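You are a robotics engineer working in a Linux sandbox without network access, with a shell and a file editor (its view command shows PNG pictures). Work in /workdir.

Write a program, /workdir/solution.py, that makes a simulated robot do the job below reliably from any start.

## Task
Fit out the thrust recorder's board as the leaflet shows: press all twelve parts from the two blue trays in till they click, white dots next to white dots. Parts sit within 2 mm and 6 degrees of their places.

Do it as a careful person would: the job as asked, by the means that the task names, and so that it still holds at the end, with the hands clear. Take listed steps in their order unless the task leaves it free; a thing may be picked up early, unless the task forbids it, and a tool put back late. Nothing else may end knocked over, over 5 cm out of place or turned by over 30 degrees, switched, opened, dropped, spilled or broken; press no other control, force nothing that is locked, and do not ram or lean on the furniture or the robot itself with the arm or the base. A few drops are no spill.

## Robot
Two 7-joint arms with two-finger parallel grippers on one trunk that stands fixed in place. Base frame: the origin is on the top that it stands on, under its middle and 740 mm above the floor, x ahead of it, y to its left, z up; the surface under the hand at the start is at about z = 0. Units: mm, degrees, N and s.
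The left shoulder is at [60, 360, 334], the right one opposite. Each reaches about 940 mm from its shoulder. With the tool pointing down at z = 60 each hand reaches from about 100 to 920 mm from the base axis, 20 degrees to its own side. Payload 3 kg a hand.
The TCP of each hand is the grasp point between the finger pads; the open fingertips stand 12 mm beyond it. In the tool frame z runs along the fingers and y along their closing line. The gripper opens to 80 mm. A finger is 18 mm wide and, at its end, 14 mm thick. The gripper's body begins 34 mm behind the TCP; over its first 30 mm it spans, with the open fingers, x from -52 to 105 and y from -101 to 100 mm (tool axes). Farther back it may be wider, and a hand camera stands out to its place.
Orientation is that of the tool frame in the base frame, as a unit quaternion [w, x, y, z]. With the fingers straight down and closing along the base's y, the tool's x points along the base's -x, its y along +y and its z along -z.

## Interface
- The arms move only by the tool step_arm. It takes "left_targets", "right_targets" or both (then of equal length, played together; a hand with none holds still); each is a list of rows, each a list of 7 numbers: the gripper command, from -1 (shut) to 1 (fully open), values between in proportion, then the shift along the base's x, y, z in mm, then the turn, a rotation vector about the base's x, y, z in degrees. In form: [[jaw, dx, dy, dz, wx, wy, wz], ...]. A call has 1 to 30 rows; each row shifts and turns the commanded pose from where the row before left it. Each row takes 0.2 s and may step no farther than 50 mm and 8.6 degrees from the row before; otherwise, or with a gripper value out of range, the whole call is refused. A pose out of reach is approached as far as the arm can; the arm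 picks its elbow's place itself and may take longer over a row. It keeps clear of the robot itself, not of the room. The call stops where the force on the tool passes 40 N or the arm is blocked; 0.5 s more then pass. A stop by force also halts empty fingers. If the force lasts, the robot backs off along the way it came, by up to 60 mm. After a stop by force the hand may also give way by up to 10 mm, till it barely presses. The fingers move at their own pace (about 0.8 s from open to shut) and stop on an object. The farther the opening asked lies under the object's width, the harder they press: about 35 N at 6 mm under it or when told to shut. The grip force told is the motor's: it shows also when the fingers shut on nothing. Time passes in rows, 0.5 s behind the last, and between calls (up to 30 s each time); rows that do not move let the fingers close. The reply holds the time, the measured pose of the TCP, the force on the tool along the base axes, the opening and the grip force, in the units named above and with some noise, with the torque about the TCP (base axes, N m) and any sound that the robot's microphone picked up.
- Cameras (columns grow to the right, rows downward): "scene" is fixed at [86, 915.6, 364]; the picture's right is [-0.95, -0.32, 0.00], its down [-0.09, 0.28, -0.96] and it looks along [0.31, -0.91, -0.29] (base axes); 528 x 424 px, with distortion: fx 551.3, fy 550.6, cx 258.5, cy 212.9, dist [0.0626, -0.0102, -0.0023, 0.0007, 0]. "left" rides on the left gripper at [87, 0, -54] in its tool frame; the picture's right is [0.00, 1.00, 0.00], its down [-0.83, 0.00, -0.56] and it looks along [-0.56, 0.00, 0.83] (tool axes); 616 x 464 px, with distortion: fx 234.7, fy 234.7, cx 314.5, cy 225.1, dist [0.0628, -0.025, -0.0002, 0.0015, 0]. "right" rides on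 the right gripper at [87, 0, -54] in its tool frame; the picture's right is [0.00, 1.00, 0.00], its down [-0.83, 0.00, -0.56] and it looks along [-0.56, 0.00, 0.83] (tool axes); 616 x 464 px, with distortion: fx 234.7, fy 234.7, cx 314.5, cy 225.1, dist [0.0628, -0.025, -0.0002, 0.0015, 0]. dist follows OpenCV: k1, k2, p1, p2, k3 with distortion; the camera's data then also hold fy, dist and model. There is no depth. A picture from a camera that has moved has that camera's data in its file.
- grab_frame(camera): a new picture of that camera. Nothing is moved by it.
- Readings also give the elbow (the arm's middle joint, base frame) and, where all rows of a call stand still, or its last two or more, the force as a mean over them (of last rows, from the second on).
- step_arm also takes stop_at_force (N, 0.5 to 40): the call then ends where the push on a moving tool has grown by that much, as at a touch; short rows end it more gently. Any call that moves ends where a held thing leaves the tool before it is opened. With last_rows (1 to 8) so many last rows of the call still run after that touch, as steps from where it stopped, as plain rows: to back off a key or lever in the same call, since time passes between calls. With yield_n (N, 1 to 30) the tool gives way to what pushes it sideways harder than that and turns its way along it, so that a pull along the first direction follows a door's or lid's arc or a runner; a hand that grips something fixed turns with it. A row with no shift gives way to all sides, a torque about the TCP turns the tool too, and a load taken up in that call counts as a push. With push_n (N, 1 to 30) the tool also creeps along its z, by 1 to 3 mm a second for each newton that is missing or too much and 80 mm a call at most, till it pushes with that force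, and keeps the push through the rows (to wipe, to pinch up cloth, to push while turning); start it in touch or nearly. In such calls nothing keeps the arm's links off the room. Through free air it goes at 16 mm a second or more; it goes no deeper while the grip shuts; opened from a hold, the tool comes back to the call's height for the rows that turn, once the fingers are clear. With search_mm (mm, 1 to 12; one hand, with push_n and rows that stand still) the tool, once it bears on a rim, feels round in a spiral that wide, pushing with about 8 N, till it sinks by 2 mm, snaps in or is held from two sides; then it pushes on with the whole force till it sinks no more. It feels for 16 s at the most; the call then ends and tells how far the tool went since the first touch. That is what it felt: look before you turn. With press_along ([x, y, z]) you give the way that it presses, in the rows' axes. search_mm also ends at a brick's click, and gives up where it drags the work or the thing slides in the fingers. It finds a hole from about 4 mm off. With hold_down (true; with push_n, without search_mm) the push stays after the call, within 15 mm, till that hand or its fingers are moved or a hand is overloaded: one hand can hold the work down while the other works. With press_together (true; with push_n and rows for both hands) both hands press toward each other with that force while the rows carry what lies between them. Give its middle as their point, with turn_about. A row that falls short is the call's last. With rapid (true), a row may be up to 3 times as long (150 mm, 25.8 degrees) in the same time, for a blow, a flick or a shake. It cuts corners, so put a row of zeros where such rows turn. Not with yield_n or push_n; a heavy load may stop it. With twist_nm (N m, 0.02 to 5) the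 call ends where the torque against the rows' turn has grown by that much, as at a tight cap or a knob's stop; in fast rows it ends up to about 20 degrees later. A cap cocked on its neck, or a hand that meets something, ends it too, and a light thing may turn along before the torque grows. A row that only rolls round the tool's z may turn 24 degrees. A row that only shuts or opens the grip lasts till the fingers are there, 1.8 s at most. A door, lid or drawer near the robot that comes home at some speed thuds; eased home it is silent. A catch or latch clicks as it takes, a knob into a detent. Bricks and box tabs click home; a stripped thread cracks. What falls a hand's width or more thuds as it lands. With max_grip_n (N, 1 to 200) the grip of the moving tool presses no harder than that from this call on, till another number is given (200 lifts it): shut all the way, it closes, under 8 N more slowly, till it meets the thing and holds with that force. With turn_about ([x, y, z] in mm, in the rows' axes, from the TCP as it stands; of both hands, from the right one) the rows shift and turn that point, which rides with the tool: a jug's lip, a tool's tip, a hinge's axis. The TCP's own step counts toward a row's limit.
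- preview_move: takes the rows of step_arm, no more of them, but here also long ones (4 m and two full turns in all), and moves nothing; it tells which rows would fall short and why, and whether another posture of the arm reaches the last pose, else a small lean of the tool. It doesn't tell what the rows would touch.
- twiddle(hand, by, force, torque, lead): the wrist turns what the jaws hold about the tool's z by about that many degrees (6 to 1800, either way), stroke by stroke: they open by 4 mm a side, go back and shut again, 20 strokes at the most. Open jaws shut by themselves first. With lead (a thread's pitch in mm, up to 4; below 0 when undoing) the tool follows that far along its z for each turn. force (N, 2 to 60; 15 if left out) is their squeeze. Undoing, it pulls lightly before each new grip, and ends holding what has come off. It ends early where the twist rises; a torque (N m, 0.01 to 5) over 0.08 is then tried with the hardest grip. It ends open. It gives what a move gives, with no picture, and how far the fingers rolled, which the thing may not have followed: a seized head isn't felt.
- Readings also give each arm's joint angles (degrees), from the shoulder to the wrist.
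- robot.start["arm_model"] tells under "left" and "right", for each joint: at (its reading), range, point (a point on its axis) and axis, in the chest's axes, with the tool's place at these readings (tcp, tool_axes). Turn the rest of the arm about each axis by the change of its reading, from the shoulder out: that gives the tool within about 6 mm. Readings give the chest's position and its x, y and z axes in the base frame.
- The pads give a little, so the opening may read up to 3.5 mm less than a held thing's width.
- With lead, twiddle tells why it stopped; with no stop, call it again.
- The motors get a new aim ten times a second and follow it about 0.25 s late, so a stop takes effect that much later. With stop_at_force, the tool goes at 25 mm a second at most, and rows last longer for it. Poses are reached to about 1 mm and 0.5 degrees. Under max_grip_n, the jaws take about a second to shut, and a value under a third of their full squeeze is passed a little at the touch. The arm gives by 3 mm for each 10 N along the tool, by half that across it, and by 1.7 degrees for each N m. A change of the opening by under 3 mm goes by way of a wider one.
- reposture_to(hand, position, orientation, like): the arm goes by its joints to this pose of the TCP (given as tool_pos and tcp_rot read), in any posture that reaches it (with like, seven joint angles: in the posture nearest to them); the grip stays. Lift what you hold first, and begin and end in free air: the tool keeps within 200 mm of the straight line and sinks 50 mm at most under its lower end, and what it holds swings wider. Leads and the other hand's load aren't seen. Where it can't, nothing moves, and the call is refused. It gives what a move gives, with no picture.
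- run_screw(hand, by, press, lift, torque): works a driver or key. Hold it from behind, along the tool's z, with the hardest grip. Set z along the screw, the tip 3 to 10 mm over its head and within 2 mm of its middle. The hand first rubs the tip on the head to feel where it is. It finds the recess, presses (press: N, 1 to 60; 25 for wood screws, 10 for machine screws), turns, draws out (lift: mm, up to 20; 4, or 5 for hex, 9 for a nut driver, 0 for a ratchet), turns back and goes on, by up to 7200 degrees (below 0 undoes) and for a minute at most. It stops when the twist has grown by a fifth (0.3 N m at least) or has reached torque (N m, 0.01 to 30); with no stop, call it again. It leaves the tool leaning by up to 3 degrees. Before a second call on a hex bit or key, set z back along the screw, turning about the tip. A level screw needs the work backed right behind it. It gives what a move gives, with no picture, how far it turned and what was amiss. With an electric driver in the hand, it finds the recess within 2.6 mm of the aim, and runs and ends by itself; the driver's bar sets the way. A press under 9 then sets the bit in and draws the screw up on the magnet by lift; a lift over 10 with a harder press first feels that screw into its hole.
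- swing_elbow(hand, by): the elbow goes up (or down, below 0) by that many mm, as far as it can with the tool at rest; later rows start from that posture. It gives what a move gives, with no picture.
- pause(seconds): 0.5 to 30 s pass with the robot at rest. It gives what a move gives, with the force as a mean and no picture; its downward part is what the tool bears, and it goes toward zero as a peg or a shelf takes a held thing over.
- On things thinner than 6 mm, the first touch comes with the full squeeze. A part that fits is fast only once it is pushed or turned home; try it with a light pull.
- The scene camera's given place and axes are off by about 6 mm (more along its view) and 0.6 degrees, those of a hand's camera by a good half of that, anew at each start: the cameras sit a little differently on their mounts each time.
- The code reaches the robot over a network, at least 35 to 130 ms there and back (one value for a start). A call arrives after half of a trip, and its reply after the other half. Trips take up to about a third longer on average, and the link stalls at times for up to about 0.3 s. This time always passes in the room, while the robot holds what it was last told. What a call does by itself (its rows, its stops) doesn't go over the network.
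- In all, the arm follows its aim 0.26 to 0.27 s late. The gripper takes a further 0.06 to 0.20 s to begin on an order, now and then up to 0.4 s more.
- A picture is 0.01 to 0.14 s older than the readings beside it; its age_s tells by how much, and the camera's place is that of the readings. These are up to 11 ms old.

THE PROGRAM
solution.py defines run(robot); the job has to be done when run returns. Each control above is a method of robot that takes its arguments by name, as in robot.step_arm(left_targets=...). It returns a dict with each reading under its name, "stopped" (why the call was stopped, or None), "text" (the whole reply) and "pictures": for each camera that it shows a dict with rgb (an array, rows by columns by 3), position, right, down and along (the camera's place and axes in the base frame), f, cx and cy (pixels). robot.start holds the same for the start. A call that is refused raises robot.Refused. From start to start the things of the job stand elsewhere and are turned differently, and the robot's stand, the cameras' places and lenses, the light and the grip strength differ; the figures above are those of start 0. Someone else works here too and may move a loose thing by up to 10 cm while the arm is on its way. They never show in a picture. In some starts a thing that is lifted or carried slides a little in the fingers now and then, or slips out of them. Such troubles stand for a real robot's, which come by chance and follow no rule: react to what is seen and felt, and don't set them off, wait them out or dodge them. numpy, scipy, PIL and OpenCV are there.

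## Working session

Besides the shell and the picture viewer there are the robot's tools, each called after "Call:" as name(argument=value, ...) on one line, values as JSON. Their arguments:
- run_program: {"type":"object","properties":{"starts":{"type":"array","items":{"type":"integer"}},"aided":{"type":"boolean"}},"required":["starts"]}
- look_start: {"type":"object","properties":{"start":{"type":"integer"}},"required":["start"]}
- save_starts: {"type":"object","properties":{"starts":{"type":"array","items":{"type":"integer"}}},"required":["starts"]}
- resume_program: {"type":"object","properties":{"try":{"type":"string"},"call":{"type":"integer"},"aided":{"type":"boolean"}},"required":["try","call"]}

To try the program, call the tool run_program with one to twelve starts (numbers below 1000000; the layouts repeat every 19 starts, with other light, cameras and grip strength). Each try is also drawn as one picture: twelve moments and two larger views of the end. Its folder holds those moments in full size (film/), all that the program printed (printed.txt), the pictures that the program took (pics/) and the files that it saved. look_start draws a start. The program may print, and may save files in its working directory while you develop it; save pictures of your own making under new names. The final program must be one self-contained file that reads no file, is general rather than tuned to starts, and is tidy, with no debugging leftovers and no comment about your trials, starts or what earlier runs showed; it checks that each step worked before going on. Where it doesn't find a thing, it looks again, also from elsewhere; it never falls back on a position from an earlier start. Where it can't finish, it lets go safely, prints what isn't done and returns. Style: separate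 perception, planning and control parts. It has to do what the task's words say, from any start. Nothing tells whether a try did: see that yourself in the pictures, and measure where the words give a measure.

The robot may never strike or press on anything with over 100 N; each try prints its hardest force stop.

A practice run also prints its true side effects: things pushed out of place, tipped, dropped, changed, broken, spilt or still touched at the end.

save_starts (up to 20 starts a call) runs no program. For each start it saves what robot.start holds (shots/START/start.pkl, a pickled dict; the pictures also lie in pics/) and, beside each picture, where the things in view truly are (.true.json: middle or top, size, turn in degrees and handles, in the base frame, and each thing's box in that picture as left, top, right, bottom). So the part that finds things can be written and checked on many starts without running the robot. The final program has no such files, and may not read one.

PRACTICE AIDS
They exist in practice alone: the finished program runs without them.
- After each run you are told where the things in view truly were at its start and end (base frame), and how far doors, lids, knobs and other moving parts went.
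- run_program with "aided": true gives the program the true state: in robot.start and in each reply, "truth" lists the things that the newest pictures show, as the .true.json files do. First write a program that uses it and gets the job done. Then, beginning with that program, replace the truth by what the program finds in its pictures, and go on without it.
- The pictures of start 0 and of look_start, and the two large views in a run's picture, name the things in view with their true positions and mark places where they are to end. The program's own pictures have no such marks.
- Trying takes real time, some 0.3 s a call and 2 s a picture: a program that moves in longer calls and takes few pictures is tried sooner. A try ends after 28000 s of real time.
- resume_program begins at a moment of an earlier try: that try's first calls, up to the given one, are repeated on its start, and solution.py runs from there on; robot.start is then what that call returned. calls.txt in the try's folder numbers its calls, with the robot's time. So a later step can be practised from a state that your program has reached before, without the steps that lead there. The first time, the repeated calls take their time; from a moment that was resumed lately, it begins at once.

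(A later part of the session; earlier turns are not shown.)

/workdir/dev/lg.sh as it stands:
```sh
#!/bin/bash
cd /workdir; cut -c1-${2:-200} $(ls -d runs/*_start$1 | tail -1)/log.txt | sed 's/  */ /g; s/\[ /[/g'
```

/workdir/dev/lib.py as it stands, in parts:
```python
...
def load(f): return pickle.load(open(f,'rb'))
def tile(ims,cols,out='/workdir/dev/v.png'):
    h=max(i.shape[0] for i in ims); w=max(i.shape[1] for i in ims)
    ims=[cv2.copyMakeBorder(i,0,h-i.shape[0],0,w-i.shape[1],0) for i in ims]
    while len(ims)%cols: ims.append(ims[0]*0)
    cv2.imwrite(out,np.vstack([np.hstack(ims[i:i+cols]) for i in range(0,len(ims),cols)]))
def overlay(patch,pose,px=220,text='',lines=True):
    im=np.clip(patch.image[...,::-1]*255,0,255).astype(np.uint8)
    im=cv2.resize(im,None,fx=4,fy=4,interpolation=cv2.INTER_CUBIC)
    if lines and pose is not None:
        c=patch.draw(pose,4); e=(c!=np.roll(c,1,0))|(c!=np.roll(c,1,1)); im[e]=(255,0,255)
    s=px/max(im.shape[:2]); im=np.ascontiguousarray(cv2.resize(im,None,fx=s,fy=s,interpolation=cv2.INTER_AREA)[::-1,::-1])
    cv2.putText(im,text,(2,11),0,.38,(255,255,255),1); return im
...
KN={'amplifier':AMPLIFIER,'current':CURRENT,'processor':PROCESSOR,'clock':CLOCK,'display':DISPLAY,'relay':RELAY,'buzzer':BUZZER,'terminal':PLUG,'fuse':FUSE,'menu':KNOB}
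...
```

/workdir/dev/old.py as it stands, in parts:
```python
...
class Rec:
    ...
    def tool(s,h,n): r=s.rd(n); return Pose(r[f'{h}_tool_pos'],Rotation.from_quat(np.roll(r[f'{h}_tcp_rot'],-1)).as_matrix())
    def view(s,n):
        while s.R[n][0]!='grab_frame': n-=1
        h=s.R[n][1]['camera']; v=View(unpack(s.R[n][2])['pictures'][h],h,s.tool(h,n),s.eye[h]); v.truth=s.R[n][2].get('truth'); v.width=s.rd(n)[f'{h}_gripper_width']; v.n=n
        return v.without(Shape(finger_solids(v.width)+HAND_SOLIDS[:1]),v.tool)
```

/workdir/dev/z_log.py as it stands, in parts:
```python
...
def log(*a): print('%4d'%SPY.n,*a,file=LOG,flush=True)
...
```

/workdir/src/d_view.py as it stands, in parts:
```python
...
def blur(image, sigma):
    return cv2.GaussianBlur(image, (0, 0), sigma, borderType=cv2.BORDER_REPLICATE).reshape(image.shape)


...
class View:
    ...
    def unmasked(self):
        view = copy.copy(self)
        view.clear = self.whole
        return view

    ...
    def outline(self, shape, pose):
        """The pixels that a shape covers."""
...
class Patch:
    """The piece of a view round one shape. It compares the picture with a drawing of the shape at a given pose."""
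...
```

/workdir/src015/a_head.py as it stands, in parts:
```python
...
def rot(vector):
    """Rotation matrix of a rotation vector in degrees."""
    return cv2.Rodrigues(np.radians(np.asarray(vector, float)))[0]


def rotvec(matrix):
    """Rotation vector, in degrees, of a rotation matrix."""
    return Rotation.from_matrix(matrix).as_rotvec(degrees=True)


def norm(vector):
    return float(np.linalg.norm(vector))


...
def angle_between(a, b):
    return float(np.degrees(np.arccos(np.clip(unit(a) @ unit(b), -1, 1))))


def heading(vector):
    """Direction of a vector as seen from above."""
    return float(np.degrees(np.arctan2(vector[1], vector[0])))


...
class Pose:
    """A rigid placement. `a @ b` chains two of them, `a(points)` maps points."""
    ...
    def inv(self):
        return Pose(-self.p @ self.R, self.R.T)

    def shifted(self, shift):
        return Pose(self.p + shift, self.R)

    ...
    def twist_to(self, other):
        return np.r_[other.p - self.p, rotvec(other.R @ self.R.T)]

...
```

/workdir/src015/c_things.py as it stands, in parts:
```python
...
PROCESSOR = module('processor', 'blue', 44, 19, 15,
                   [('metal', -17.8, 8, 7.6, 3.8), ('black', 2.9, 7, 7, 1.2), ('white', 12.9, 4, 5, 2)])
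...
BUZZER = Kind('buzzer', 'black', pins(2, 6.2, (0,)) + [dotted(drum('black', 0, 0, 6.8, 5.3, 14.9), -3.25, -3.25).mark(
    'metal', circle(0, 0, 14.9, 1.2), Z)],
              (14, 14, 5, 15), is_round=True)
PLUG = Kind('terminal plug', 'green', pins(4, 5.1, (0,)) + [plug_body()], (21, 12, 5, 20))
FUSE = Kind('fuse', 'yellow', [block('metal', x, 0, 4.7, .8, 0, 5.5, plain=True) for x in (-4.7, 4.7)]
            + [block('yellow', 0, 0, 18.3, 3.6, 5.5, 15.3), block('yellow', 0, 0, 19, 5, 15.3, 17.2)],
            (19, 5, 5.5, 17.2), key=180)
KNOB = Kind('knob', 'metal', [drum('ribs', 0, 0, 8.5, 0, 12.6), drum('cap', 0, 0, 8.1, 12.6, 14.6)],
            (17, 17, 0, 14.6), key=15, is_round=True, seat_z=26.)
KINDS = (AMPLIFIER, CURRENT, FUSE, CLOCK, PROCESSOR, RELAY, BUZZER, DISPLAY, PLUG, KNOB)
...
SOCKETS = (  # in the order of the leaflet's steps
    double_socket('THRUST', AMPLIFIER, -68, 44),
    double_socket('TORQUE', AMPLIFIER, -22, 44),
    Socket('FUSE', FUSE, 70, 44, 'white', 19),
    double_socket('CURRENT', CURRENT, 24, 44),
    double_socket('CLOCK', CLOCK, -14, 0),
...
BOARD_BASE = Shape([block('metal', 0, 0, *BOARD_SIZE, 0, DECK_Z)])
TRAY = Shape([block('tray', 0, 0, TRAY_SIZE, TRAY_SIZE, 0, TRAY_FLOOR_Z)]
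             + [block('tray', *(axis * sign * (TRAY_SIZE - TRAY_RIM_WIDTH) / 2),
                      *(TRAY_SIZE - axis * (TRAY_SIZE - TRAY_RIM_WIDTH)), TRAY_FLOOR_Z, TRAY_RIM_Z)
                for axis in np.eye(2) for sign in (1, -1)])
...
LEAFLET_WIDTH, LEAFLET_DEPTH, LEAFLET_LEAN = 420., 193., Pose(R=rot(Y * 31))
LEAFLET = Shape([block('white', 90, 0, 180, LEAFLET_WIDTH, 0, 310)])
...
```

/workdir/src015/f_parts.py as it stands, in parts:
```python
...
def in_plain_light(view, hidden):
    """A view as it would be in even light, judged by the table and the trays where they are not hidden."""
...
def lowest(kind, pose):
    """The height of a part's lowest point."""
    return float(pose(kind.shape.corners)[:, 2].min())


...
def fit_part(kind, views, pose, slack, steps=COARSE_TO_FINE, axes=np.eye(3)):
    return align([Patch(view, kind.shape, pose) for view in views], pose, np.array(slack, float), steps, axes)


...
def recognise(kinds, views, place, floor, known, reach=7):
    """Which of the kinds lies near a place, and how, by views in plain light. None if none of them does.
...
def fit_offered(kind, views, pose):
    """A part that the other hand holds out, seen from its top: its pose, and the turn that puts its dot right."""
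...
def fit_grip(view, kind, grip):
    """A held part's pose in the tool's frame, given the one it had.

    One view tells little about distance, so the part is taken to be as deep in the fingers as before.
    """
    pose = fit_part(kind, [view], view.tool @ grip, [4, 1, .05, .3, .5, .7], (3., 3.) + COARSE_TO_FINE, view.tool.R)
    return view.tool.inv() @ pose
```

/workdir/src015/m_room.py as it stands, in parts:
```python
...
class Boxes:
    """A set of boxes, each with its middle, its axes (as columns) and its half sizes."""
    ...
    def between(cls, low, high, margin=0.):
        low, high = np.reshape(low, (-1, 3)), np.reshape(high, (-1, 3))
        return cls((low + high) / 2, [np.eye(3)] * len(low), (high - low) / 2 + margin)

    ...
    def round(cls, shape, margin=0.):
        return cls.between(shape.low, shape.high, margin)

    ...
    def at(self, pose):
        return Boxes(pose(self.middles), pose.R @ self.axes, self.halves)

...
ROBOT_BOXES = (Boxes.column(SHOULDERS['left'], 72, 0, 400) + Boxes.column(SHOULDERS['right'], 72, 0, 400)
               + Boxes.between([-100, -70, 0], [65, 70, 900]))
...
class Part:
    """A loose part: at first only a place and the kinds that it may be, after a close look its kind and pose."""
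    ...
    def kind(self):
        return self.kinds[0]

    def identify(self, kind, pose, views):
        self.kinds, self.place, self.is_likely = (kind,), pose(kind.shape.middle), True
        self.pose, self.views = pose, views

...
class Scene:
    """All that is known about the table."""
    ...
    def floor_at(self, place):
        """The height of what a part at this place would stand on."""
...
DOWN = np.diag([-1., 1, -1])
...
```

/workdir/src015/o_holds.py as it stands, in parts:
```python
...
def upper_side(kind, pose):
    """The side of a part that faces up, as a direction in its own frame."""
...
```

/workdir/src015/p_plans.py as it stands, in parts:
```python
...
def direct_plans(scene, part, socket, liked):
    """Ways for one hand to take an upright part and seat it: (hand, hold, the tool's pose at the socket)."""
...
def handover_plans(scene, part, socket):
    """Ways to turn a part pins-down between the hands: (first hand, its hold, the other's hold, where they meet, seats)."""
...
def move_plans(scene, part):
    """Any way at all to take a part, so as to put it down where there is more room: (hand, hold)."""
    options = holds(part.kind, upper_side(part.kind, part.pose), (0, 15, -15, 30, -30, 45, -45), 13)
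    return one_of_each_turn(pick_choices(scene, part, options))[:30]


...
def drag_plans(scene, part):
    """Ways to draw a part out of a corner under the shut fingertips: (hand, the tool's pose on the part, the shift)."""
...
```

```bash
cd /workdir/dev; cat a.log; cat > t_i.py <<'E'
from old import *
r=Rec(7)
def true(v,k,pose):
    c=pose(k.shape.middle); t=min(v.truth,key=lambda t:norm(c-t['centre']) if 'centre' in t else 1e9); return (c-t['centre']).round(1)
def seen(k,ns,place,floor):
    V=[r.view(n) for n in ns]; V=[in_plain_light(v,v.outline(BOARD_BASE,r.board[v.hand])) for v in V]
    f=recognise((k,),V,np.array(place),floor,[]); print('seen',true(V[0],k,f.pose),f.strength); return f.pose
ims=[]
pose=seen(PLUG,(1045,1048),[371,138,10],4); g=r.tool('right',1064).inv()@pose; print(g.p)
v=r.view(1068).unmasked(); g2=fit_grip(v,PLUG,g); print('grip',g.twist_to(g2),true(v,PLUG,v.tool@g),true(v,PLUG,v.tool@g2))
p0=v.tool@g2; W=[r.view(n).unmasked() for n in(1072,1075,1078)]
p1=fit_offered(PLUG,W[1:],p0)[0]; print('offered',p0.twist_to(p1),true(v,PLUG,p1))
p2=fit_part(PLUG,[v]+W,p0,[2,2,2,1.5,1.5,1.5]); print('joint',p0.twist_to(p2),true(v,PLUG,p2))
for w in [v]+W[1:]:
    p=Patch(w,PLUG.shape,p0,20); ims+=[overlay(p,q,260,t) for q,t in((None,''),(p0,'p0'),(p1,'offered'),(p2,'joint'))]
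pose=seen(PROCESSOR,(491,494,499),[472,-73,6],0); g=r.tool('right',506).inv()@pose; v=r.view(512).unmasked(); g2=fit_grip(v,PROCESSOR,g); print(g.p,g.twist_to(g2))
p=Patch(v,PROCESSOR.shape,v.tool@g,20); ims+=[overlay(p,q,400,t) for q,t in((None,''),(v.tool@g,'before'),(v.tool@g2,'after'))]
tile(ims,4)
E
OMP_NUM_THREADS=1 python3 t_i.py
```

```text
seen [-0.2  0.1  0.3] 4.288140307146681
[ 2.96 -0.06  6.93]
grip [-0.75 -0.15 -0.   -0.09  0.25 -0.43] [ 0.6 -0.2 -0.2] [0.7 0.4 0.3]
offered [-0.05  8.4  -0.19  4.99  0.52 -0.59] [0.7 8.1 0.7]
joint [-0.03  0.1  -0.1  -0.5   0.41  1.04] [0.5 0.5 0.1]
seen [ 0.3 -0.2  0.9] 1.825349886233732
[ 0.43 -1.02 18.21] [-2.84  1.2   0.   -0.03 -0.33 -0.18]
```

View /workdir/dev/v.png

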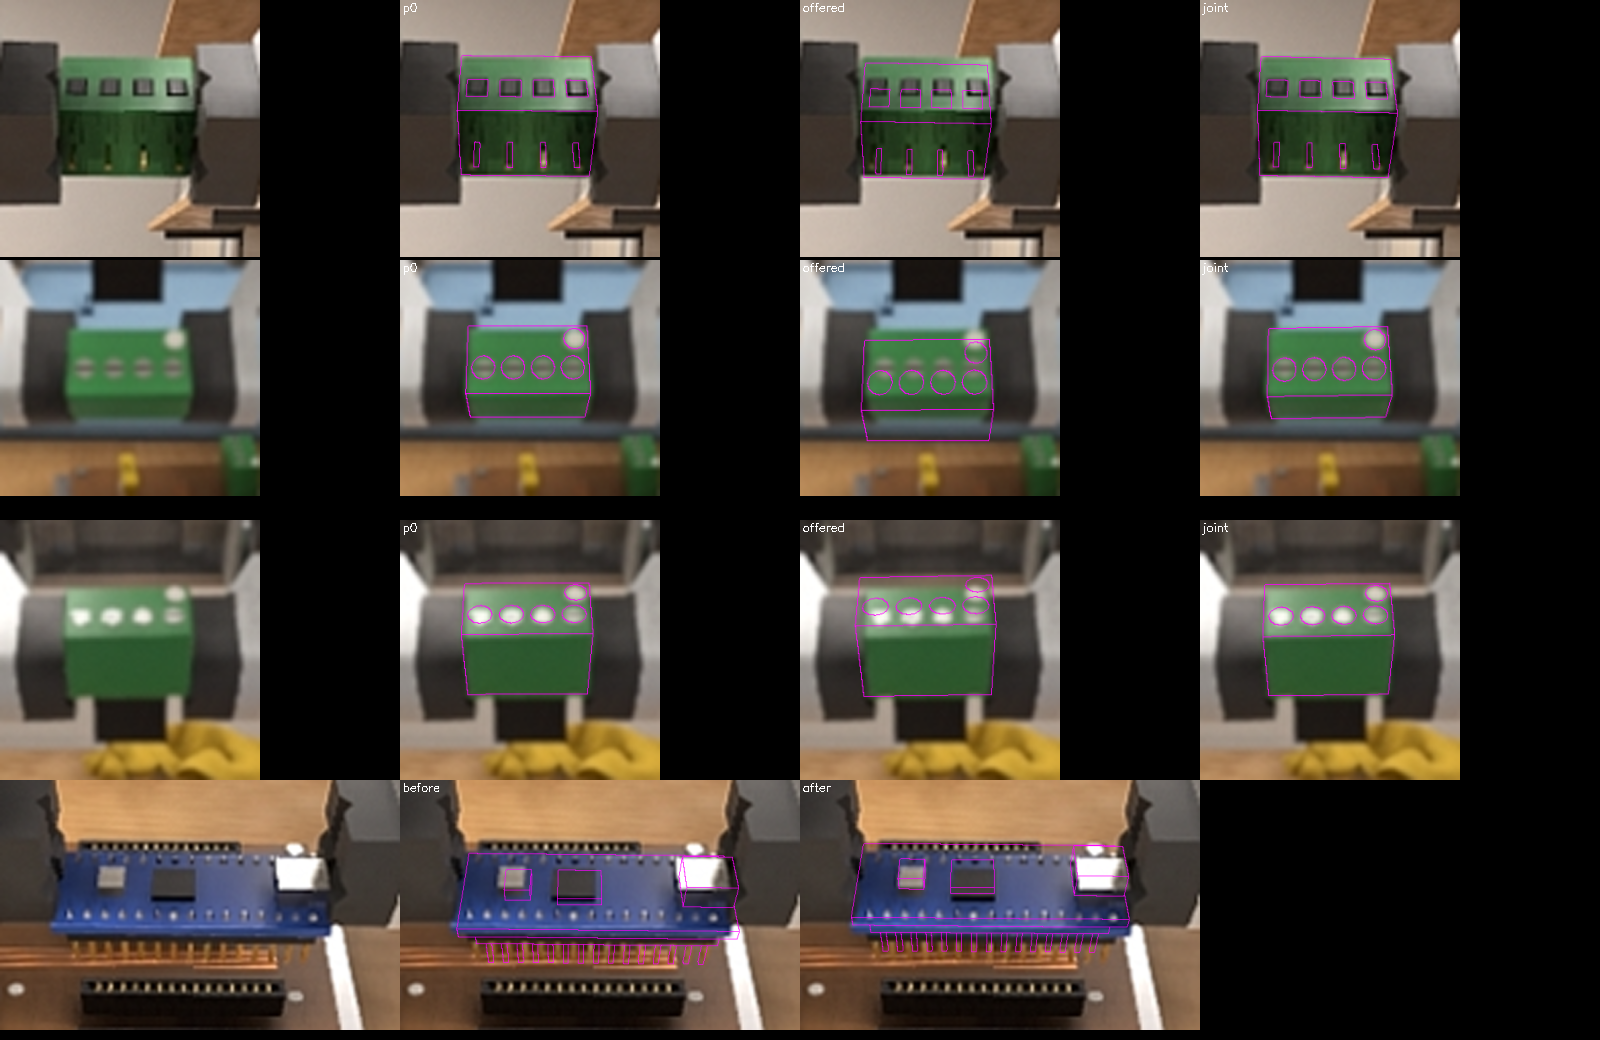

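```bash
cd /workdir/dev; cat > t_j.py <<'E'
from old import *
C=[]
for s in (7,1,9,2,8,3,5):
    r=Rec(s); last=-99
    for l in open(r.dir+'/log.txt'):
        w=l.split()
        if len(w)>2 and w[1]=='=====': kind=[k.kind for k in SOCKETS if k.label==w[2]][0]
        if len(w)>2 and w[1]=='fit_grip' and int(w[0])>last+25:
            last=int(w[0]); v=r.view(last).unmasked()
            t=min((t for t in v.truth if t.get('size')),key=lambda t:norm(v.tool(12*Z)-t['centre']))
            if t['tilt']>2 or norm(v.tool(12*Z)-t['centre'])>15: continue
            R=rot(Z*t['yaw']); p=Pose(t['centre']-R@kind.shape.middle,R); g=v.tool.inv()@p; g.p[1]=0
            a=rotvec(g.R@DOWN) if 0 else None
            if kind is KNOB: pass
            v.rgb=v.rgb.astype(np.float16); C.append((s,last,kind.name,v,g))
pickle.dump(C,open('dump/grips.pkl','wb')); print(len(C))
E
cat > t_k.py <<'E'
from old import *
C=load('dump/grips.pkl')
def mism(patch,pose,c=0.):
    shades,cover=patch.cover(pose,3); cover=blur(cover,patch.SOFTNESS); inside=cover.sum(2)>.9
    W,own=cover[inside],np.log(patch.image[inside]+.1)
    col=np.linalg.solve(W.T@W+.05*np.eye(len(shades)),W.T@own+.05*own.mean(0))
    return np.mean(np.log1p(((own-W@col)**2).sum(1)/.1**2))
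xs=np.arange(-8,8.1,.5)
for s,n,k,v,g in C:
    k=[q for q in KINDS if q.name==k][0]; v.rgb=v.rgb.astype(np.float32); p=Patch(v,k.shape,v.tool@g,20)
    y=np.array([mism(p,v.tool@g.shifted(x*X)) for x in xs]); i=y.argmin(); far=abs(xs-xs[i])>2.4
    r=fit_part(k,[v],v.tool@g.shifted(xs[i]*X),[1,1,.05,.3,.3,1],(0.,0.,0.,0.),v.tool.R); d=g.twist_to(v.tool.inv()@r)
    print(s,n,k.name[:9].ljust(9),'best %4.1f  min %.2f far %.2f at %4.1f'%(xs[i],y[i],y[far].min(),xs[far][y[far].argmin()]),'fine',d[[0,1,5]].round(1))
E
export OMP_NUM_THREADS=1; python3 t_j.py; python3 t_k.py
```

```text
46
7 111 amplifier best -1.0  min 1.68 far 2.00 at  1.5 fine [-1.  -0.1 -0.2]
7 153 amplifier best -1.5  min 1.49 far 2.06 at  1.0 fine [-1.1 -0.1 -0. ]
7 231 fuse      best -2.0  min 1.68 far 1.99 at  0.5 fine [-1.2 -0.2 -0.1]
7 275 current m best -1.0  min 1.52 far 2.41 at  3.0 fine [-0.9 -0.3  0.5]
7 305 current m best -0.5  min 1.59 far 2.11 at  2.0 fine [-0.5 -0.2  0.6]
7 410 current m best -1.5  min 1.40 far 2.39 at  1.0 fine [-1.3 -0.  -0.2]
7 474 clock mod best  0.0  min 1.76 far 2.11 at  2.5 fine [-0.1  0.1  0.3]
7 512 processor best -0.5  min 1.97 far 2.44 at -3.0 fine [-0.6  0.2  0.2]
7 555 processor best -1.0  min 1.99 far 2.54 at  1.5 fine [-0.8  0.2 -0.2]
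7 596 processor best -1.5  min 1.98 far 2.46 at -4.0 fine [-1.6  0.2 -0.2]
7 642 processor best  0.0  min 1.98 far 2.46 at -2.5 fine [-0.   0.2 -0.1]
7 691 processor best -0.5  min 1.43 far 1.89 at -3.0 fine [-0.5  0.2  0.1]
7 741 processor best -0.5  min 1.46 far 2.03 at -3.0 fine [-0.5 -0.1  0.1]
7 794 relay     best  8.0  min 2.35 far 2.53 at  5.5 fine [ 8.1  0.6 -0.6]
7 825 relay     best -1.0  min 0.99 far 1.24 at  1.5 fine [-0.8 -0.1 -0. ]
7 863 buzzer    best -1.0  min 1.38 far 2.12 at -3.5 fine [-0.4 -0.1  0.7]
7 903 display   best -0.5  min 1.32 far 2.10 at -3.0 fine [-0.5 -0.1  0.1]
7 1488 terminal  best -1.0  min 0.89 far 1.37 at  1.5 fine [-0.8 -0.1  0.2]
7 1607 knob      best -8.0  min 1.66 far 1.92 at  8.0 fine [-8.3 -0.4  0. ]
1 117 amplifier best  0.0  min 1.11 far 1.64 at -2.5 fine [-0.1 -0.  -0.1]
1 179 amplifier best  0.0  min 1.99 far 2.32 at -7.0 fine [-0.2  0.1  0.4]
1 217 fuse      best  0.0  min 1.56 far 1.86 at -2.5 fine [0.1 0.1 0.1]
1 253 current m best -1.5  min 1.56 far 1.87 at  2.0 fine [-1.1  0.1 -0.1]
1 297 clock mod best -0.5  min 1.93 far 2.29 at  2.0 fine [-0.7 -0.1  0.6]
1 467 processor best -0.5  min 1.54 far 2.07 at  2.0 fine [-0.3  0.1  0.1]
1 591 relay     best -1.0  min 0.61 far 1.06 at -3.5 fine [-0.2  0.1  0. ]
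9 127 amplifier best -0.5  min 1.71 far 1.88 at -5.0 fine [-0.6  0.   0.3]
9 171 amplifier best -0.5  min 1.39 far 1.69 at  2.0 fine [-0.1  0.2  0.5]
9 261 current m best -0.5  min 1.59 far 1.96 at  2.5 fine [-0.4  0.1 -0.1]
2 116 amplifier best -1.0  min 1.89 far 1.98 at -4.5 fine [-0.9  0.1  0.1]
2 154 amplifier best -1.5  min 1.53 far 1.85 at  1.0 fine [-1.1 -0.   0.6]
2 254 fuse      best -1.0  min 1.33 far 1.44 at -5.5 fine [-0.7  0.1 -0.2]
2 354 fuse      best -1.0  min 1.22 far 1.71 at  1.5 fine [-0.5  0.  -0.3]
2 396 current m best -0.5  min 1.29 far 2.09 at  2.5 fine [-0.5 -0.1  0.2]
8 116 amplifier best  0.0  min 1.40 far 1.75 at  2.5 fine [ 0.8  0.  -0.2]
8 158 amplifier best  0.0  min 1.56 far 2.08 at  2.5 fine [0.3 0.1 0.1]
8 187 amplifier best -0.5  min 1.31 far 1.85 at  2.0 fine [-0.5  0.  -0. ]
8 353 current m best  0.0  min 1.35 far 2.26 at  2.5 fine [-0.  -0.2  0.3]
8 394 clock mod best  0.0  min 1.75 far 1.93 at -4.5 fine [-0.4  0.1 -0.4]
8 436 processor best -0.5  min 1.61 far 2.15 at -4.0 fine [-0.4  0.3  0.4]
8 483 relay     best -0.5  min 0.99 far 1.29 at  2.0 fine [-0.1 -0.1 -0.1]
8 534 buzzer    best  0.5  min 1.38 far 2.17 at  3.0 fine [0.4 0.1 0.1]
3 113 amplifier best  0.0  min 1.38 far 1.65 at  2.5 fine [-0.3  0.1  0. ]
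3 153 amplifier best -0.5  min 1.68 far 2.20 at  2.0 fine [-0.4  0.1  0.2]
3 196 amplifier best -1.0  min 1.60 far 2.09 at  1.5 fine [-0.8  0.2  0.2]
5 151 amplifier best -1.0  min 1.35 far 1.81 at -3.5 fine [-0.8  0.2 -0.2]
```

```bash
cd /workdir/dev; cat t_plan.py t_pl2.py | head -120; ls /workdir /workdir/shots | head -80
```

```text
from lib import *
from t_fit import closes
C={}
for run,nm,fs,vs,t in closes(): C.setdefault(os.path.dirname(fs[0]),[]).append((nm,vs,t))
for run in list(C)[int(sys.argv[1]):int(sys.argv[2])]:
    vs=[getview(f'{run}/survey_{h}_{i}.pkl') for h in('left','right') for i in range(3)]
    sc=Scene(); sc.board=mounts(run)['left'][1]; t0=time.time(); sc.note_all(Overview(vs,sc.board))
    print(run,'%.1fs'%(time.time()-t0),' '.join('%s%s'%(p.kind.name[:4],'' if p.is_likely else '?') for p in sc.parts))
    L=[]
    for nm,vs,t in C[run]:
        kind=KN[nm]; part=min(sc.parts,key=lambda p:norm((p.place-t['centre'])[:2]))
        d=norm((part.place-t['centre'])[:2])
        if d>8 or kind not in part.kinds or not part.is_likely: print('  ?? ',nm,d,part.kinds[0].name,part.is_likely)
        vs=[in_plain_light(v,v.outline(BOARD_BASE,sc.board)) for v in vs]
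        f1=recognise(part.kinds,vs[:1],part.place,sc.floor_at(part.place),sc.known(part),10)
        f=f1 and recognise(part.kinds,vs,f1.pose(f1.kind.shape.middle),sc.floor_at(part.place),sc.known(part))
        if f is None: print('  NONE',nm,f1); continue
        sc.note_part(part,f,vs); L.append(part)
    for part in L:
        sock=[s for s in SOCKETS if s.kind is part.kind][0]; sc.seated=list(SOCKETS[:SOCKETS.index(sock)]); t0=time.time()
        up=upper_side(part.kind,part.pose)
        if up[2]>.7: pl=direct_plans(sc,part,sock,'left'); s='direct %d'%len(pl)
        else: pl=handover_plans(sc,part,sock); s='hand %d'%len(pl)
        if pl: s+=' %s cost %.1f'%(pl[0][0],pl[0][1].cost)
        else:
            pl=move_plans(sc,part); s+=' move %d'%len(pl)
            if pl: s+=' %s cost %.1f rest %s'%(pl[0][0],pl[0][1].cost,next(resting_tools(sc,pl[0][0],part.pose@pl[0][1].tool,part.kind,pl[0][1].tool.inv(),pl[0][1])).p)
            else: s+=' drag %d'%len(drag_plans(sc,part))
        t1=time.time(); n=next(close_poses(sc,{h:parking_pose(h,sc.board) for h in SHOULDERS},part.place,lambda d:angle_between(d,Z),'left'),None)
        if 'cost 0.0' not in s or time.time()-t0>3: print('  ',part.kind.name,part.place.round(),up.round(1),s,'%.1fs look %.1fs'%(t1-t0,time.time()-t1),n and n[0])
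from lib import *
from t_fit import closes
def build(tag):
    L=[(nm,fs,vs,t) for run,nm,fs,vs,t in closes() if run==tag]; run=os.path.dirname(L[0][1][0])
    vs=[getview(f'{run}/survey_{h}_{i}.pkl') for h in('left','right') for i in range(3)]
    sc=Scene(); sc.board=mounts(run)['left'][1]; o=Overview(vs,sc.board); sc.note_all(o); P={}
    for nm,fs,vs,t in L:
        part=min((p for p in sc.parts if KN[nm] in p.kinds),key=lambda p:norm((p.place-t['centre'])[:2]))
        vs=[in_plain_light(v,v.outline(BOARD_BASE,sc.board)) for v in vs]
        f1=recognise(part.kinds,vs[:1],part.place,sc.floor_at(part.place),sc.known(part),10)
        f=f1 and recognise(part.kinds,vs,f1.pose(f1.kind.shape.middle),sc.floor_at(part.place),sc.known(part))
        if f is None: print('NONE',nm,f1 and f1.pose(f1.kind.shape.middle),t['centre']); continue
        sc.note_part(part,f,vs); P.setdefault(nm,[]).append(part)
    return sc,o,P
def drawscene(sc,o,extra=(),out='/workdir/dev/v.png',scale=1.5):
    im=u8(o.chart.lay_out(o.views,5)[0]); im=cv2.resize(im,None,fx=scale,fy=scale)
    for B,col in [(sc.obstacles(),(0,0,255))]+[(e,(0,255,0)) for e in extra]:
        for m,a,h in zip(B.middles,B.axes,B.halves):
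            c=m+(np.array(list(itertools.product((-1,1),repeat=3)))*h)@a.T
            cv2.polylines(im,[cv2.convexHull(np.int32(o.chart.pixels(c)*scale))],True,col)
    cv2.imwrite(out,np.ascontiguousarray(im.transpose(1,0,2)[::-1,::-1]))
if __name__=='__main__':
    sc,o,P=build(sys.argv[1]); drawscene(sc,o)
    part=P['amplifier'][0]
    for cost,hand,hold in pick_choices(sc,part,holds(part.kind,Z,(0,12,-12),3))[:8]:
        tool=sc.board@SOCKETS[0].seat@hold.tool
        print(cost,hand,hold.opening,strain(hand,tool),room_for(tool,hold.opening,sc.obstacles(SOCKETS[0])))
    print(sc.leaflet.p,sc.board.p,heading(sc.board.R[:,0]))
/workdir:
__pycache__
dev
pics
runs
shots
solution.py
src
src015
start0

/workdir/shots:
0
1
10
11
12
13
14
15
16
17
18
2
3
4
5
6
7
8
9
```

```bash
cd /workdir/dev; cat t_fit.py | head -30; ls ../runs | tr '\n' ' '; ls ../runs/013_start27 | head -30 | tr '\n' ' '; python3 - <<'E'
import re
L=open('tab.txt').read().split('== start ')[1:]
print(L[10]); 
import pickle,glob,json
print(glob.glob('/workdir/shots/10/*'),glob.glob('/workdir/shots/10/pics/*'))
E
```

```text
from lib import *
def closes():
    for run in ['../runs/007_start0','../runs/007_start4']+sorted(glob.glob('../runs/013_start[23]*')):
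        if not os.path.exists(run+'/truth.pkl'): continue
        T=load(run+'/truth.pkl')
        for n,L in T.items():
            for j,t in enumerate(L):
                nm=n.split()[1]; fs=[f'{run}/{nm}{j}_{i}.pkl' for i in (0,1)]
                if nm in KN and all(os.path.exists(f) for f in fs):
                    vs=[getview(f) for f in fs]
                    ts=[u for u in vs[0].truth if u['name']==n]
                    if ts and vs[0].hand==vs[1].hand: yield run[-2:],nm,fs,vs,min(ts,key=lambda u:norm(np.subtract(u['centre'],t['centre'])))
if __name__=='__main__':
    out=[]
    for run,nm,fs,vs,t in closes():
        kind=KN[nm]; c=np.array(t['centre'])
        if t['tilt']<20:
            R=rot(Z*t['yaw']); pose=Pose(c-R@kind.shape.middle,R)
            pose=align([Patch(v,kind.shape,pose) for v in vs],pose,np.array([2,2,1,.3,.3,1]),COARSE_TO_FINE)
        else: pose=recognise(kind,vs,c,t['foot_top_z'][0])[0]
        out.append((run,nm,fs,t,pose.p,pose.R))
    pickle.dump(out,open('closefits.pkl','wb'))
    for nm in KN:
        e=np.array([Pose(p,R)(KN[nm].shape.middle)-t['centre'] for r,n,f,t,p,R in out if n==nm]); print(nm,len(e),e.mean(0),e.std(0))
    print([(r,n,round(angle_between(R[:,2],Z)),round(wrap(heading(R[:,0])-t['yaw']))) for r,n,f,t,p,R in out if t['tilt']>=20])
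002_start1 003_start0 004_start2 005_start1 006_start16 006_start4 007_start0 007_start4 008_start0 009_start0 010_start0 011_start0 012_start0 013_start20 013_start21 013_start22 013_start23 013_start27 013_start29 013_start33 013_start37 014_start0 015_start0 015_start1 015_start2 015_start3 015_start4 015_start5 015_start6 015_start7 015_start8 015_start9 amplifier0_0.pkl amplifier0_1.pkl amplifier1_0.pkl amplifier1_1.pkl buzzer0_0.pkl buzzer0_1.pkl cal_left_0.pkl cal_left_1.pkl cal_left_2.pkl cal_left_3.pkl cal_left_4.pkl cal_left_5.pkl cal_right_0.pkl cal_right_1.pkl cal_right_2.pkl cal_right_3.pkl cal_right_4.pkl cal_right_5.pkl calls.txt clock0_0.pkl clock0_1.pkl current0_0.pkl current0_1.pkl display0_0.pkl display0_1.pkl film film.png fuse0_0.pkl fuse0_1.pkl log.txt 10 L [556.3, 146.4, 323.9] R [511.6, -307.4, 346.8] scene [ 10.5 122.2 997.1] (424, 528, 3) (464, 616, 3) 234.7 chest [0.1, 0.1, 334.0]
    recorder carrier board     [392.0, -9.0, 18.0] [216.0, 146.0, 36.0] -87.0 0 [0.0, 36.0]
    blue processor module      [210.0, 83.0, 6.0] [44.0, 19.0, 13.0] 123.0 0 [0.0, 13.0]
    green amplifier module     [256.0, 26.0, 5.0] [30.0, 20.0, 11.0] -88.0 0 [0.0, 11.0]
    green amplifier module     [387.0, -354.0, 9.0] [30.0, 20.0, 11.0] 147.0 0 [4.0, 15.0]
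    red current module         [358.0, -215.0, 10.0] [26.0, 18.0, 13.0] 84.0 0 [4.0, 17.0]
    purple clock module        [395.0, 249.0, 10.0] [24.0, 22.0, 13.0] -103.0 0 [4.0, 17.0]
    teal display module        [516.0, 289.0, 6.0] [42.0, 26.0, 11.0] -28.0 0 [0.0, 11.0]
    orange relay               [289.0, -264.0, 14.0] [19.0, 16.0, 20.0] -21.0 0 [4.0, 25.0]
    black buzzer               [293.0, 339.0, 12.0] [14.0, 14.0, 15.0] 67.0 0 [4.0, 19.0]
    yellow fuse                [216.0, -194.0, 9.0] [19.0, 5.0, 17.0] 10.0 88 [-1.0, 19.0]
    green terminal plug        [233.0, -230.0, 6.0] [21.0, 12.0, 20.0] -146.0 90 [0.0, 12.0]
    green terminal plug        [275.0, 239.0, 10.0] [21.0, 12.0, 20.0] 96.0 90 [4.0, 16.0]
    silver menu knob           [325.0, -172.0, 12.0] [18.0, 18.0, 15.0] -168.0 0 [4.0, 19.0]
    thrust recorder leaflet    [615.0, 25.0, 133.0] [420.0, 193.0, 265.0] -92.0 0 [0.0, 265.0]
    blue parts tray            [365.0, -265.0, 7.0] [220.0, 220.0, 14.0] -90.0 0 [0.0, 14.0]
    blue module tray           [365.0, 245.0, 7.0] [220.0, 220.0, 14.0] -90.0 0 [0.0, 14.0]

['/workdir/shots/10/start.pkl', '/workdir/shots/10/pics'] ['/workdir/shots/10/pics/000_scene.png', '/workdir/shots/10/pics/000_left.json', '/workdir/shots/10/pics/000_left.png', '/workdir/shots/10/pics/000_scene.json', '/workdir/shots/10/pics/000_scene.true.json', '/workdir/shots/10/pics/000_right.true.json', '/workdir/shots/10/pics/000_right.png', '/workdir/shots/10/pics/000_left.true.json', '/workdir/shots/10/pics/000_right.json']
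```

```bash
cd /workdir/dev; cat > bench.py <<'E'
from lib import *
def things(s):
    T=[]
    for f in glob.glob(f'/workdir/shots/{s}/pics/*.true.json'):
        j=json.load(open(f)); j=j if isinstance(j,list) else j.get('things') or list(j.values())[0]
        for t in j:
            if not any(u['name']==t['name'] and norm(np.subtract(u['centre'],t['centre']))<3 for u in T): T.append(t)
    return T
def scene_of(s,known=True):
    T=things(s); sc=Scene(); get=lambda w:[t for t in T if w in t['name']]
    b=get('carrier')[0]; sc.board=Pose([*b['centre'][:2],0],rot(Z*b['yaw']))
    l=get('leaflet')[0]; R=rot(Z*(l['yaw']+90)); sc.leaflet=Pose(np.r_[l['centre'][:2],0]-R@X*96.5,R)
    sc.bulky=(ROBOT_BOXES+Boxes.round(LEAFLET,4).at(sc.leaflet@LEAFLET_LEAN)+Boxes.between([LEAFLET_DEPTH+15,-2000,0],[600,2000,2000]).at(sc.leaflet))
    tr=[t['centre'] for t in get(' tray')]
    if len(tr)==1: tr.append([365,tr[0][1]+510])
    sc.trays=[Pose([*c[:2],0]) for c in tr]
    for t in sc.trays: sc.small+=Boxes.between(TRAY.low[1:],TRAY.high[1:],.3).at(t)
    for t in T:
        w=t['name'].split()
        if len(w)>1 and w[1] in KN and 'tray' not in w:
            k=KN[w[1]]; R=rot(Z*t['yaw'])
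            if t['tilt']>170: R=R@rot(X*180)
            elif t['tilt']>45: R=R@(rot(Y*90) if k is FUSE and t['foot_top_z'][1]>15 else rot(X*(90 if s%2 else -90)))
            p=Pose(t['centre']-R@k.shape.middle,R); p=p.shifted(Z*(sc.floor_at(np.array(t['centre']))-lowest(k,p)))
            part=Part((k,),p.p); part.identify(k,p,[]); sc.parts.append(part)
        elif t.get('size') and not any(x in t['name'] for x in('carrier','leaflet',' tray')):
            sc.bulky+=Boxes([[0,0,0]],np.eye(3),np.array(t['size'])/2+5).at(Pose(t['centre'],rot(Z*t['yaw'])))
    return sc,T
if __name__=='__main__':
  for s in range(int(sys.argv[1]),int(sys.argv[2])):
    sc,T=scene_of(s); out=[]
    for sock in SOCKETS:
        P=[p for p in sc.parts if p.kind is sock.kind]
        if not P: out.append(sock.label+':missing'); continue
        part=P[0]; up=upper_side(part.kind,part.pose)[2]>.7
        pl=(direct_plans(sc,part,sock,'left') if up else handover_plans(sc,part,sock))
        w='%s%s'%(sock.label,part.place[:2].round().astype(int).tolist())
        if pl:
            if pl[0][1].cost>2.5 or len(pl)<2: out.append('%s %s%d c%.1f'%(w,'d' if up else 'h',len(pl),pl[0][1].cost))
        else:
            pl=move_plans(sc,part)
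            out.append('%s MOVE%d c%.1f'%(w,len(pl),pl[0][1].cost) if pl else '%s DRAG%d'%(w,len(drag_plans(sc,part))))
        sc.parts.remove(part); sc.seated.append(sock)
    print(s,' | '.join(out),flush=True)
E
export OMP_NUM_THREADS=1; python3 bench.py 0 10 > a.log 2>&1 & python3 bench.py 10 19 > b.log 2>&1; wait; cat a.log b.log; python3 -c "
from bench import *
print({t['name'] for s in range(19) for t in things(s)})"
```

```text
0 CURRENT[481, -83] MOVE2 c5.2 | DISPLAY[479, 103] MOVE6 c2.5
1 TORQUE[450, -302] MOVE23 c2.8 | FUSE[478, -59] d2 c3.8 | CURRENT[352, -407] MOVE14 c1.5 | CPU[278, 114] DRAG60 | BUZZER[462, 286] DRAG60
2 FUSE[365, -180] MOVE12 c3.3 | CURRENT[240, -232] d8 c2.6 | CPU[161, 285] d1 c3.6
3 FUSE[268, -440] d2 c3.0 | MOTOR[171, -12] MOVE22 c1.8
4 TORQUE[487, -297] d10 c2.6
5 CURRENT[178, -341] MOVE3 c1.2 | CLOCK[322, 5] MOVE18 c3.2
6 THRUST[422, 415] DRAG60 | TORQUE[465, -221] d2 c2.8 | FUSE:missing | CPU[342, 212] MOVE15 c2.8 | RELAY[389, -79] MOVE6 c4.8 | POWER[231, 351] MOVE9 c4.0
7 CURRENT[320, -225] MOVE8 c2.2 | CLOCK[278, 279] DRAG60 | RELAY[220, -456] MOVE5 c2.5 | MOTOR[235, -285] MOVE9 c2.0 | POWER[497, 227] MOVE14 c5.2
8 THRUST[380, 281] MOVE18 c0.0 | FUSE[220, -227] DRAG60 | MOTOR[180, -241] MOVE6 c3.0
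9 FUSE:missing | CLOCK[156, 301] DRAG6 | BUZZER:missing | MOTOR[337, -345] MOVE19 c4.0
10 TORQUE[387, -354] MOVE2 c6.5 | MOTOR[233, -230] MOVE12 c5.5
11 THRUST[243, 422] d1 c1.0 | TORQUE[60, -192] MOVE3 c0.0 | MOTOR[462, -171] MOVE10 c4.2
12 CURRENT[571, -309] MOVE2 c4.0 | POWER[282, 216] MOVE30 c4.8
13 CPU[338, 108] MOVE3 c7.1 | BUZZER:missing | MOTOR[207, -374] MOVE5 c5.5
14 MOTOR[471, 130] MOVE8 c7.2 | POWER[471, 177] MOVE8 c1.8
15 BUZZER[248, 483] MOVE21 c2.8
16 TORQUE[219, -250] MOVE5 c4.6 | CURRENT[223, -84] DRAG60 | CLOCK[392, 433] MOVE2 c7.0 | MOTOR[406, 33] MOVE10 c2.0
17 FUSE[442, -211] d2 c3.0 | CURRENT[225, -392] MOVE8 c3.2 | CPU[305, 287] MOVE2 c5.2 | BUZZER[263, 181] d12 c3.0 | MOTOR[324, -441] MOVE16 c4.0 | POWER[426, 72] DRAG60
18 BUZZER[125, 506] MOVE21 c3.8 | MOTOR[316, -114] MOVE18 c4.8 | POWER[244, 493] d2 c3.5
{'recorder carrier board', 'thrust recorder leaflet', 'yellow fuse', 'blue parts tray', 'black buzzer', 'purple clock module', 'green amplifier module', 'green terminal plug', 'orange relay', 'blue processor module', 'silver menu knob', 'blue module tray', 'yellow duster', 'teal display module', 'red current module'}
```

```bash
cd /workdir/dev; ./lg.sh 1 200 | awk '/===== BUZZER/,/XXX/' | grep "recognise\|drag\|pick\|SETB\|offered\|refit" | head -50
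```

```text
 612 recognise 1v buzzer [462.9 285.4 13.3] y-164 up[1. 0. 0.] low6.4 s6.1 m0.01 TRUE d[-0.1 -0.6 2.3] dyaw 2 tilt 90 
 615 recognise 2v buzzer [462.2 285. 10.6] y-165 up[0. 1. -0.] low3.7 s5.5 m0.06 TRUE d[-0.8 -1. -0.4] dyaw 1 tilt 90 
 616 drag left [461.5 287.5 30. ] y-60 t0 [-24.25 -14. 0. ]
 620 refit 3v [-0.1 0.1 -0.3 0. ] s5.7 TRUE d[-0.9 -0.9 -0.2] dyaw 1 tilt 90 
 633 recognise 1v buzzer [448.6 278.2 20.9] y14 up[-0. 1. 0.] low14.0 s4.2 m0.00 TRUE d[-4.4 3.2 9.9] dyaw -1 tilt 90 
 636 recognise 2v buzzer [451.5 273.5 12. ] y69 up[1. -0. -0.] low5.1 s4.7 m0.00 TRUE d[-1.5 -1.5 1. ] dyaw 54 tilt 90 
 639 recognise 3v buzzer [451.7 273.9 11.1] y-85 up[-1. 0. -0.] low4.2 s4.6 m0.04 TRUE d[-1.3 -1.1 0.1] dyaw -100 tilt 90 
 640 pick left [448.8 273.1 18.3] y15 t0 in part [-7. 3. 7.4] open 19 cost 6.1
 644 refit 4v [-0. -0.2 -0.2 -0.3] s5.4 TRUE d[-1.3 -1.3 0.1] dyaw -105 tilt 90 
 650 !!! SETBACK in pick the fingers met something above the buzzer
 676 recognise 1v None knob [450. -427. 10.] 
 679 recognise 1v None knob [450. -427. 10.] 
 685 recognise 1v None knob [472. 295. 10.] 
 688 recognise 1v None knob [472. 295. 10.] 
 691 recognise 1v None knob [445. 79. 10.] 
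 694 recognise 1v None knob [445. 79. 10.] 
 697 recognise 1v None knob [318. 80. 10.] 
 700 recognise 1v None knob [318. 80. 10.] 
 704 recognise 1v None knob [430. 79. 10.] 
 707 recognise 1v None knob [430. 79. 10.] 
 734 recognise 1v knob [273.1 -307.3 13.5] y-19 up[-0.1 -0.4 0.9] low3.6 s4.1 m0.72 TRUE d[-1.9 -2.3 1.5] dyaw -16 tilt 0 
 737 recognise 2v knob [274.2 -305.4 11.6] y8 up[0. -0. 1.] low4.3 s2.0 m0.70 TRUE d[-0.8 -0.4 -0.4] dyaw 11 tilt 0 
 740 recognise 1v buzzer [449.6 279.4 11.9] y1 up[1. 0. -0.] low5.0 s5.6 m0.00 TRUE d[-2.4 4.4 0.9] dyaw -14 tilt 90 
 743 recognise 2v buzzer [451.4 274.2 11.4] y119 up[1. 0. -0.] low4.6 s4.5 m0.00 TRUE d[-0.6 -0.8 0.4] dyaw 104 tilt 90 
 746 recognise 3v buzzer [451.5 274.3 11. ] y-12 up[-1. -0. -0.] low4.2 s4.5 m0.04 TRUE d[-0.5 -0.7 0. ] dyaw -27 tilt 90 
 747 drag left [450.8 276.8 30.2] y-60 t0 [-27.05 -7.25 0. ]
 751 refit 4v [-0.1 -0.1 -0.1 -0.1] s4.9 TRUE d[-0.5 -0.7 0.1] dyaw -22 tilt 90 
 764 recognise 1v buzzer [434.7 274.5 21. ] y-10 up[1. 0. -0.] low14.1 s4.6 m0.00 TRUE d[-4.3 3.5 10. ] dyaw -25 tilt 90 
 767 recognise 2v buzzer [436.5 275.2 11.1] y16 up[-0. 1. 0.] low4.3 s4.7 m0.00 TRUE d[-2.5 4.2 0.1] dyaw 1 tilt 90 
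 770 recognise 3v buzzer [436.6 275.2 11. ] y16 up[0. 1. 0.] low4.1 s4.7 m0.00 TRUE d[-2.4 4.2 0. ] dyaw 1 tilt 90 
 771 pick left [437.3 272.8 18.3] y-74 t0 in part [0. 7. 10.] open 22 cost 0.5
 775 refit 4v [0.1 0. -0.2 0. ] s5.0 TRUE d[-2.3 4.3 0.1] dyaw 1 tilt 90 
 792 recognise 1v buzzer [370.1 123.6 11.5] y178 up[-0. 1. 0.] low4.7 s5.5 m0.02 TRUE d[0.1 -1.4 0.5] dyaw 180 tilt 90 
 795 recognise 2v buzzer [369.5 128.9 10.3] y60 up[-1. 0. -0.] low3.4 s5.0 m0.00 TRUE d[-0.5 3.9 -0.7] dyaw 62 tilt 90 
 798 recognise 3v buzzer [369.5 129.3 10.8] y-3 up[-0. 1. 0.] low3.9 s4.9 m0.01 TRUE d[-0.5 4.3 -0.2] dyaw -1 tilt 90 
 800 pick left [369.8 136.7 18.2] y-93 t0 in part [-0. 7. 0.] open 22 cost 0.0
 804 refit 4v [0.1 0.2 -0.4 0.1] s5.2 TRUE d[-0.5 4.5 -0.2] dyaw -1 tilt 90 
 822 fit_offered [0.8 -2.2 3.2 6.4 0.1 -0.1] facing -58 
 830 !!! SETBACK in grip the right hand did not get a proper hold of the buzzer
 869 recognise 1v buzzer [370.9 125.9 11.2] y178 up[0. 1. 0.] low4.3 s5.2 m0.00 TRUE d[-0.1 -0.1 0.2] dyaw 180 tilt 90 
 872 recognise 2v buzzer [371.5 131.2 11.6] y-2 up[0. 1. -0.] low4.8 s4.5 m0.00 TRUE d[0.5 5.2 0.6] dyaw -0 tilt 90 
 875 recognise 3v buzzer [371.3 131. 11.3] y-2 up[0. 1. -0.] low4.4 s4.6 m0.01 TRUE d[0.3 5. 0.3] dyaw -0 tilt 90 
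 879 pick left [371.6 138.4 18.3] y-92 t0 in part [0. 7. 0.] open 22 cost 0.0
 884 refit 1v [-0.7 -0.2 -0. -1.1] s5.0 TRUE d[-0.5 4.8 0.3] dyaw -2 tilt 90 
 906 fit_offered [1. -1.8 2.5 4.6 0.2 -0.5] facing -52 
 914 !!! SETBACK in grip the right hand did not get a proper hold of the buzzer
 954 recognise 1v knob [274.4 -306. 18.9] y1 up[-0. -0. 1.] low11.6 s4.3 m0.79 TRUE d[-0.6 -1. 6.9] dyaw 4 tilt 0 
 967 recognise 2v knob [274.3 -305.3 11.8] y2 up[0. -0. 1.] low4.5 s2.1 m0.67 TRUE d[-0.7 -0.3 -0.2] dyaw 5 tilt 0 
 970 recognise 1v buzzer [430.3 25.3 11.3] y178 up[-0. 1. 0.] low4.4 s3.0 m0.01 TRUE d[-0.7 -0.7 4.3] dyaw -179 tilt 90 
 973 recognise 2v buzzer [430.7 30.7 6.7] y-2 up[0. 1. -0.] low-0.2 s1.2 m0.01 TRUE d[-0.3 4.7 -0.3] dyaw 1 tilt 90 
```

```bash
cd /workdir/dev; cat > t_l.py <<'E'
from old import *
r=Rec(1); ims=[]
for ns in ((612,615,620),(633,636,639,644),(764,767,770,775),(792,795,798,804),(869,872,875,884),(970,973)):
    for n in list(ns)+[None]*(4-len(ns)):
        if n is None: ims.append(ims[0]*0); continue
        v=r.view(n); t=[t for t in v.truth if 'buzzer' in t['name']][0]; c=np.array(t['centre'])
        v=in_plain_light(v,v.outline(BOARD_BASE,r.board[v.hand])); p=Patch(v,BUZZER.shape,Pose(c-7.5*Z),8); d=v.camera.p-c
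        ims.append(overlay(p,None,200,'%d az%.0f el%.0f y%.0f'%(n,heading(d),90-angle_between(d,Z),t['yaw'])))
tile(ims,8)
E
OMP_NUM_THREADS=1 python3 t_l.py
```

```text
(no output)
```

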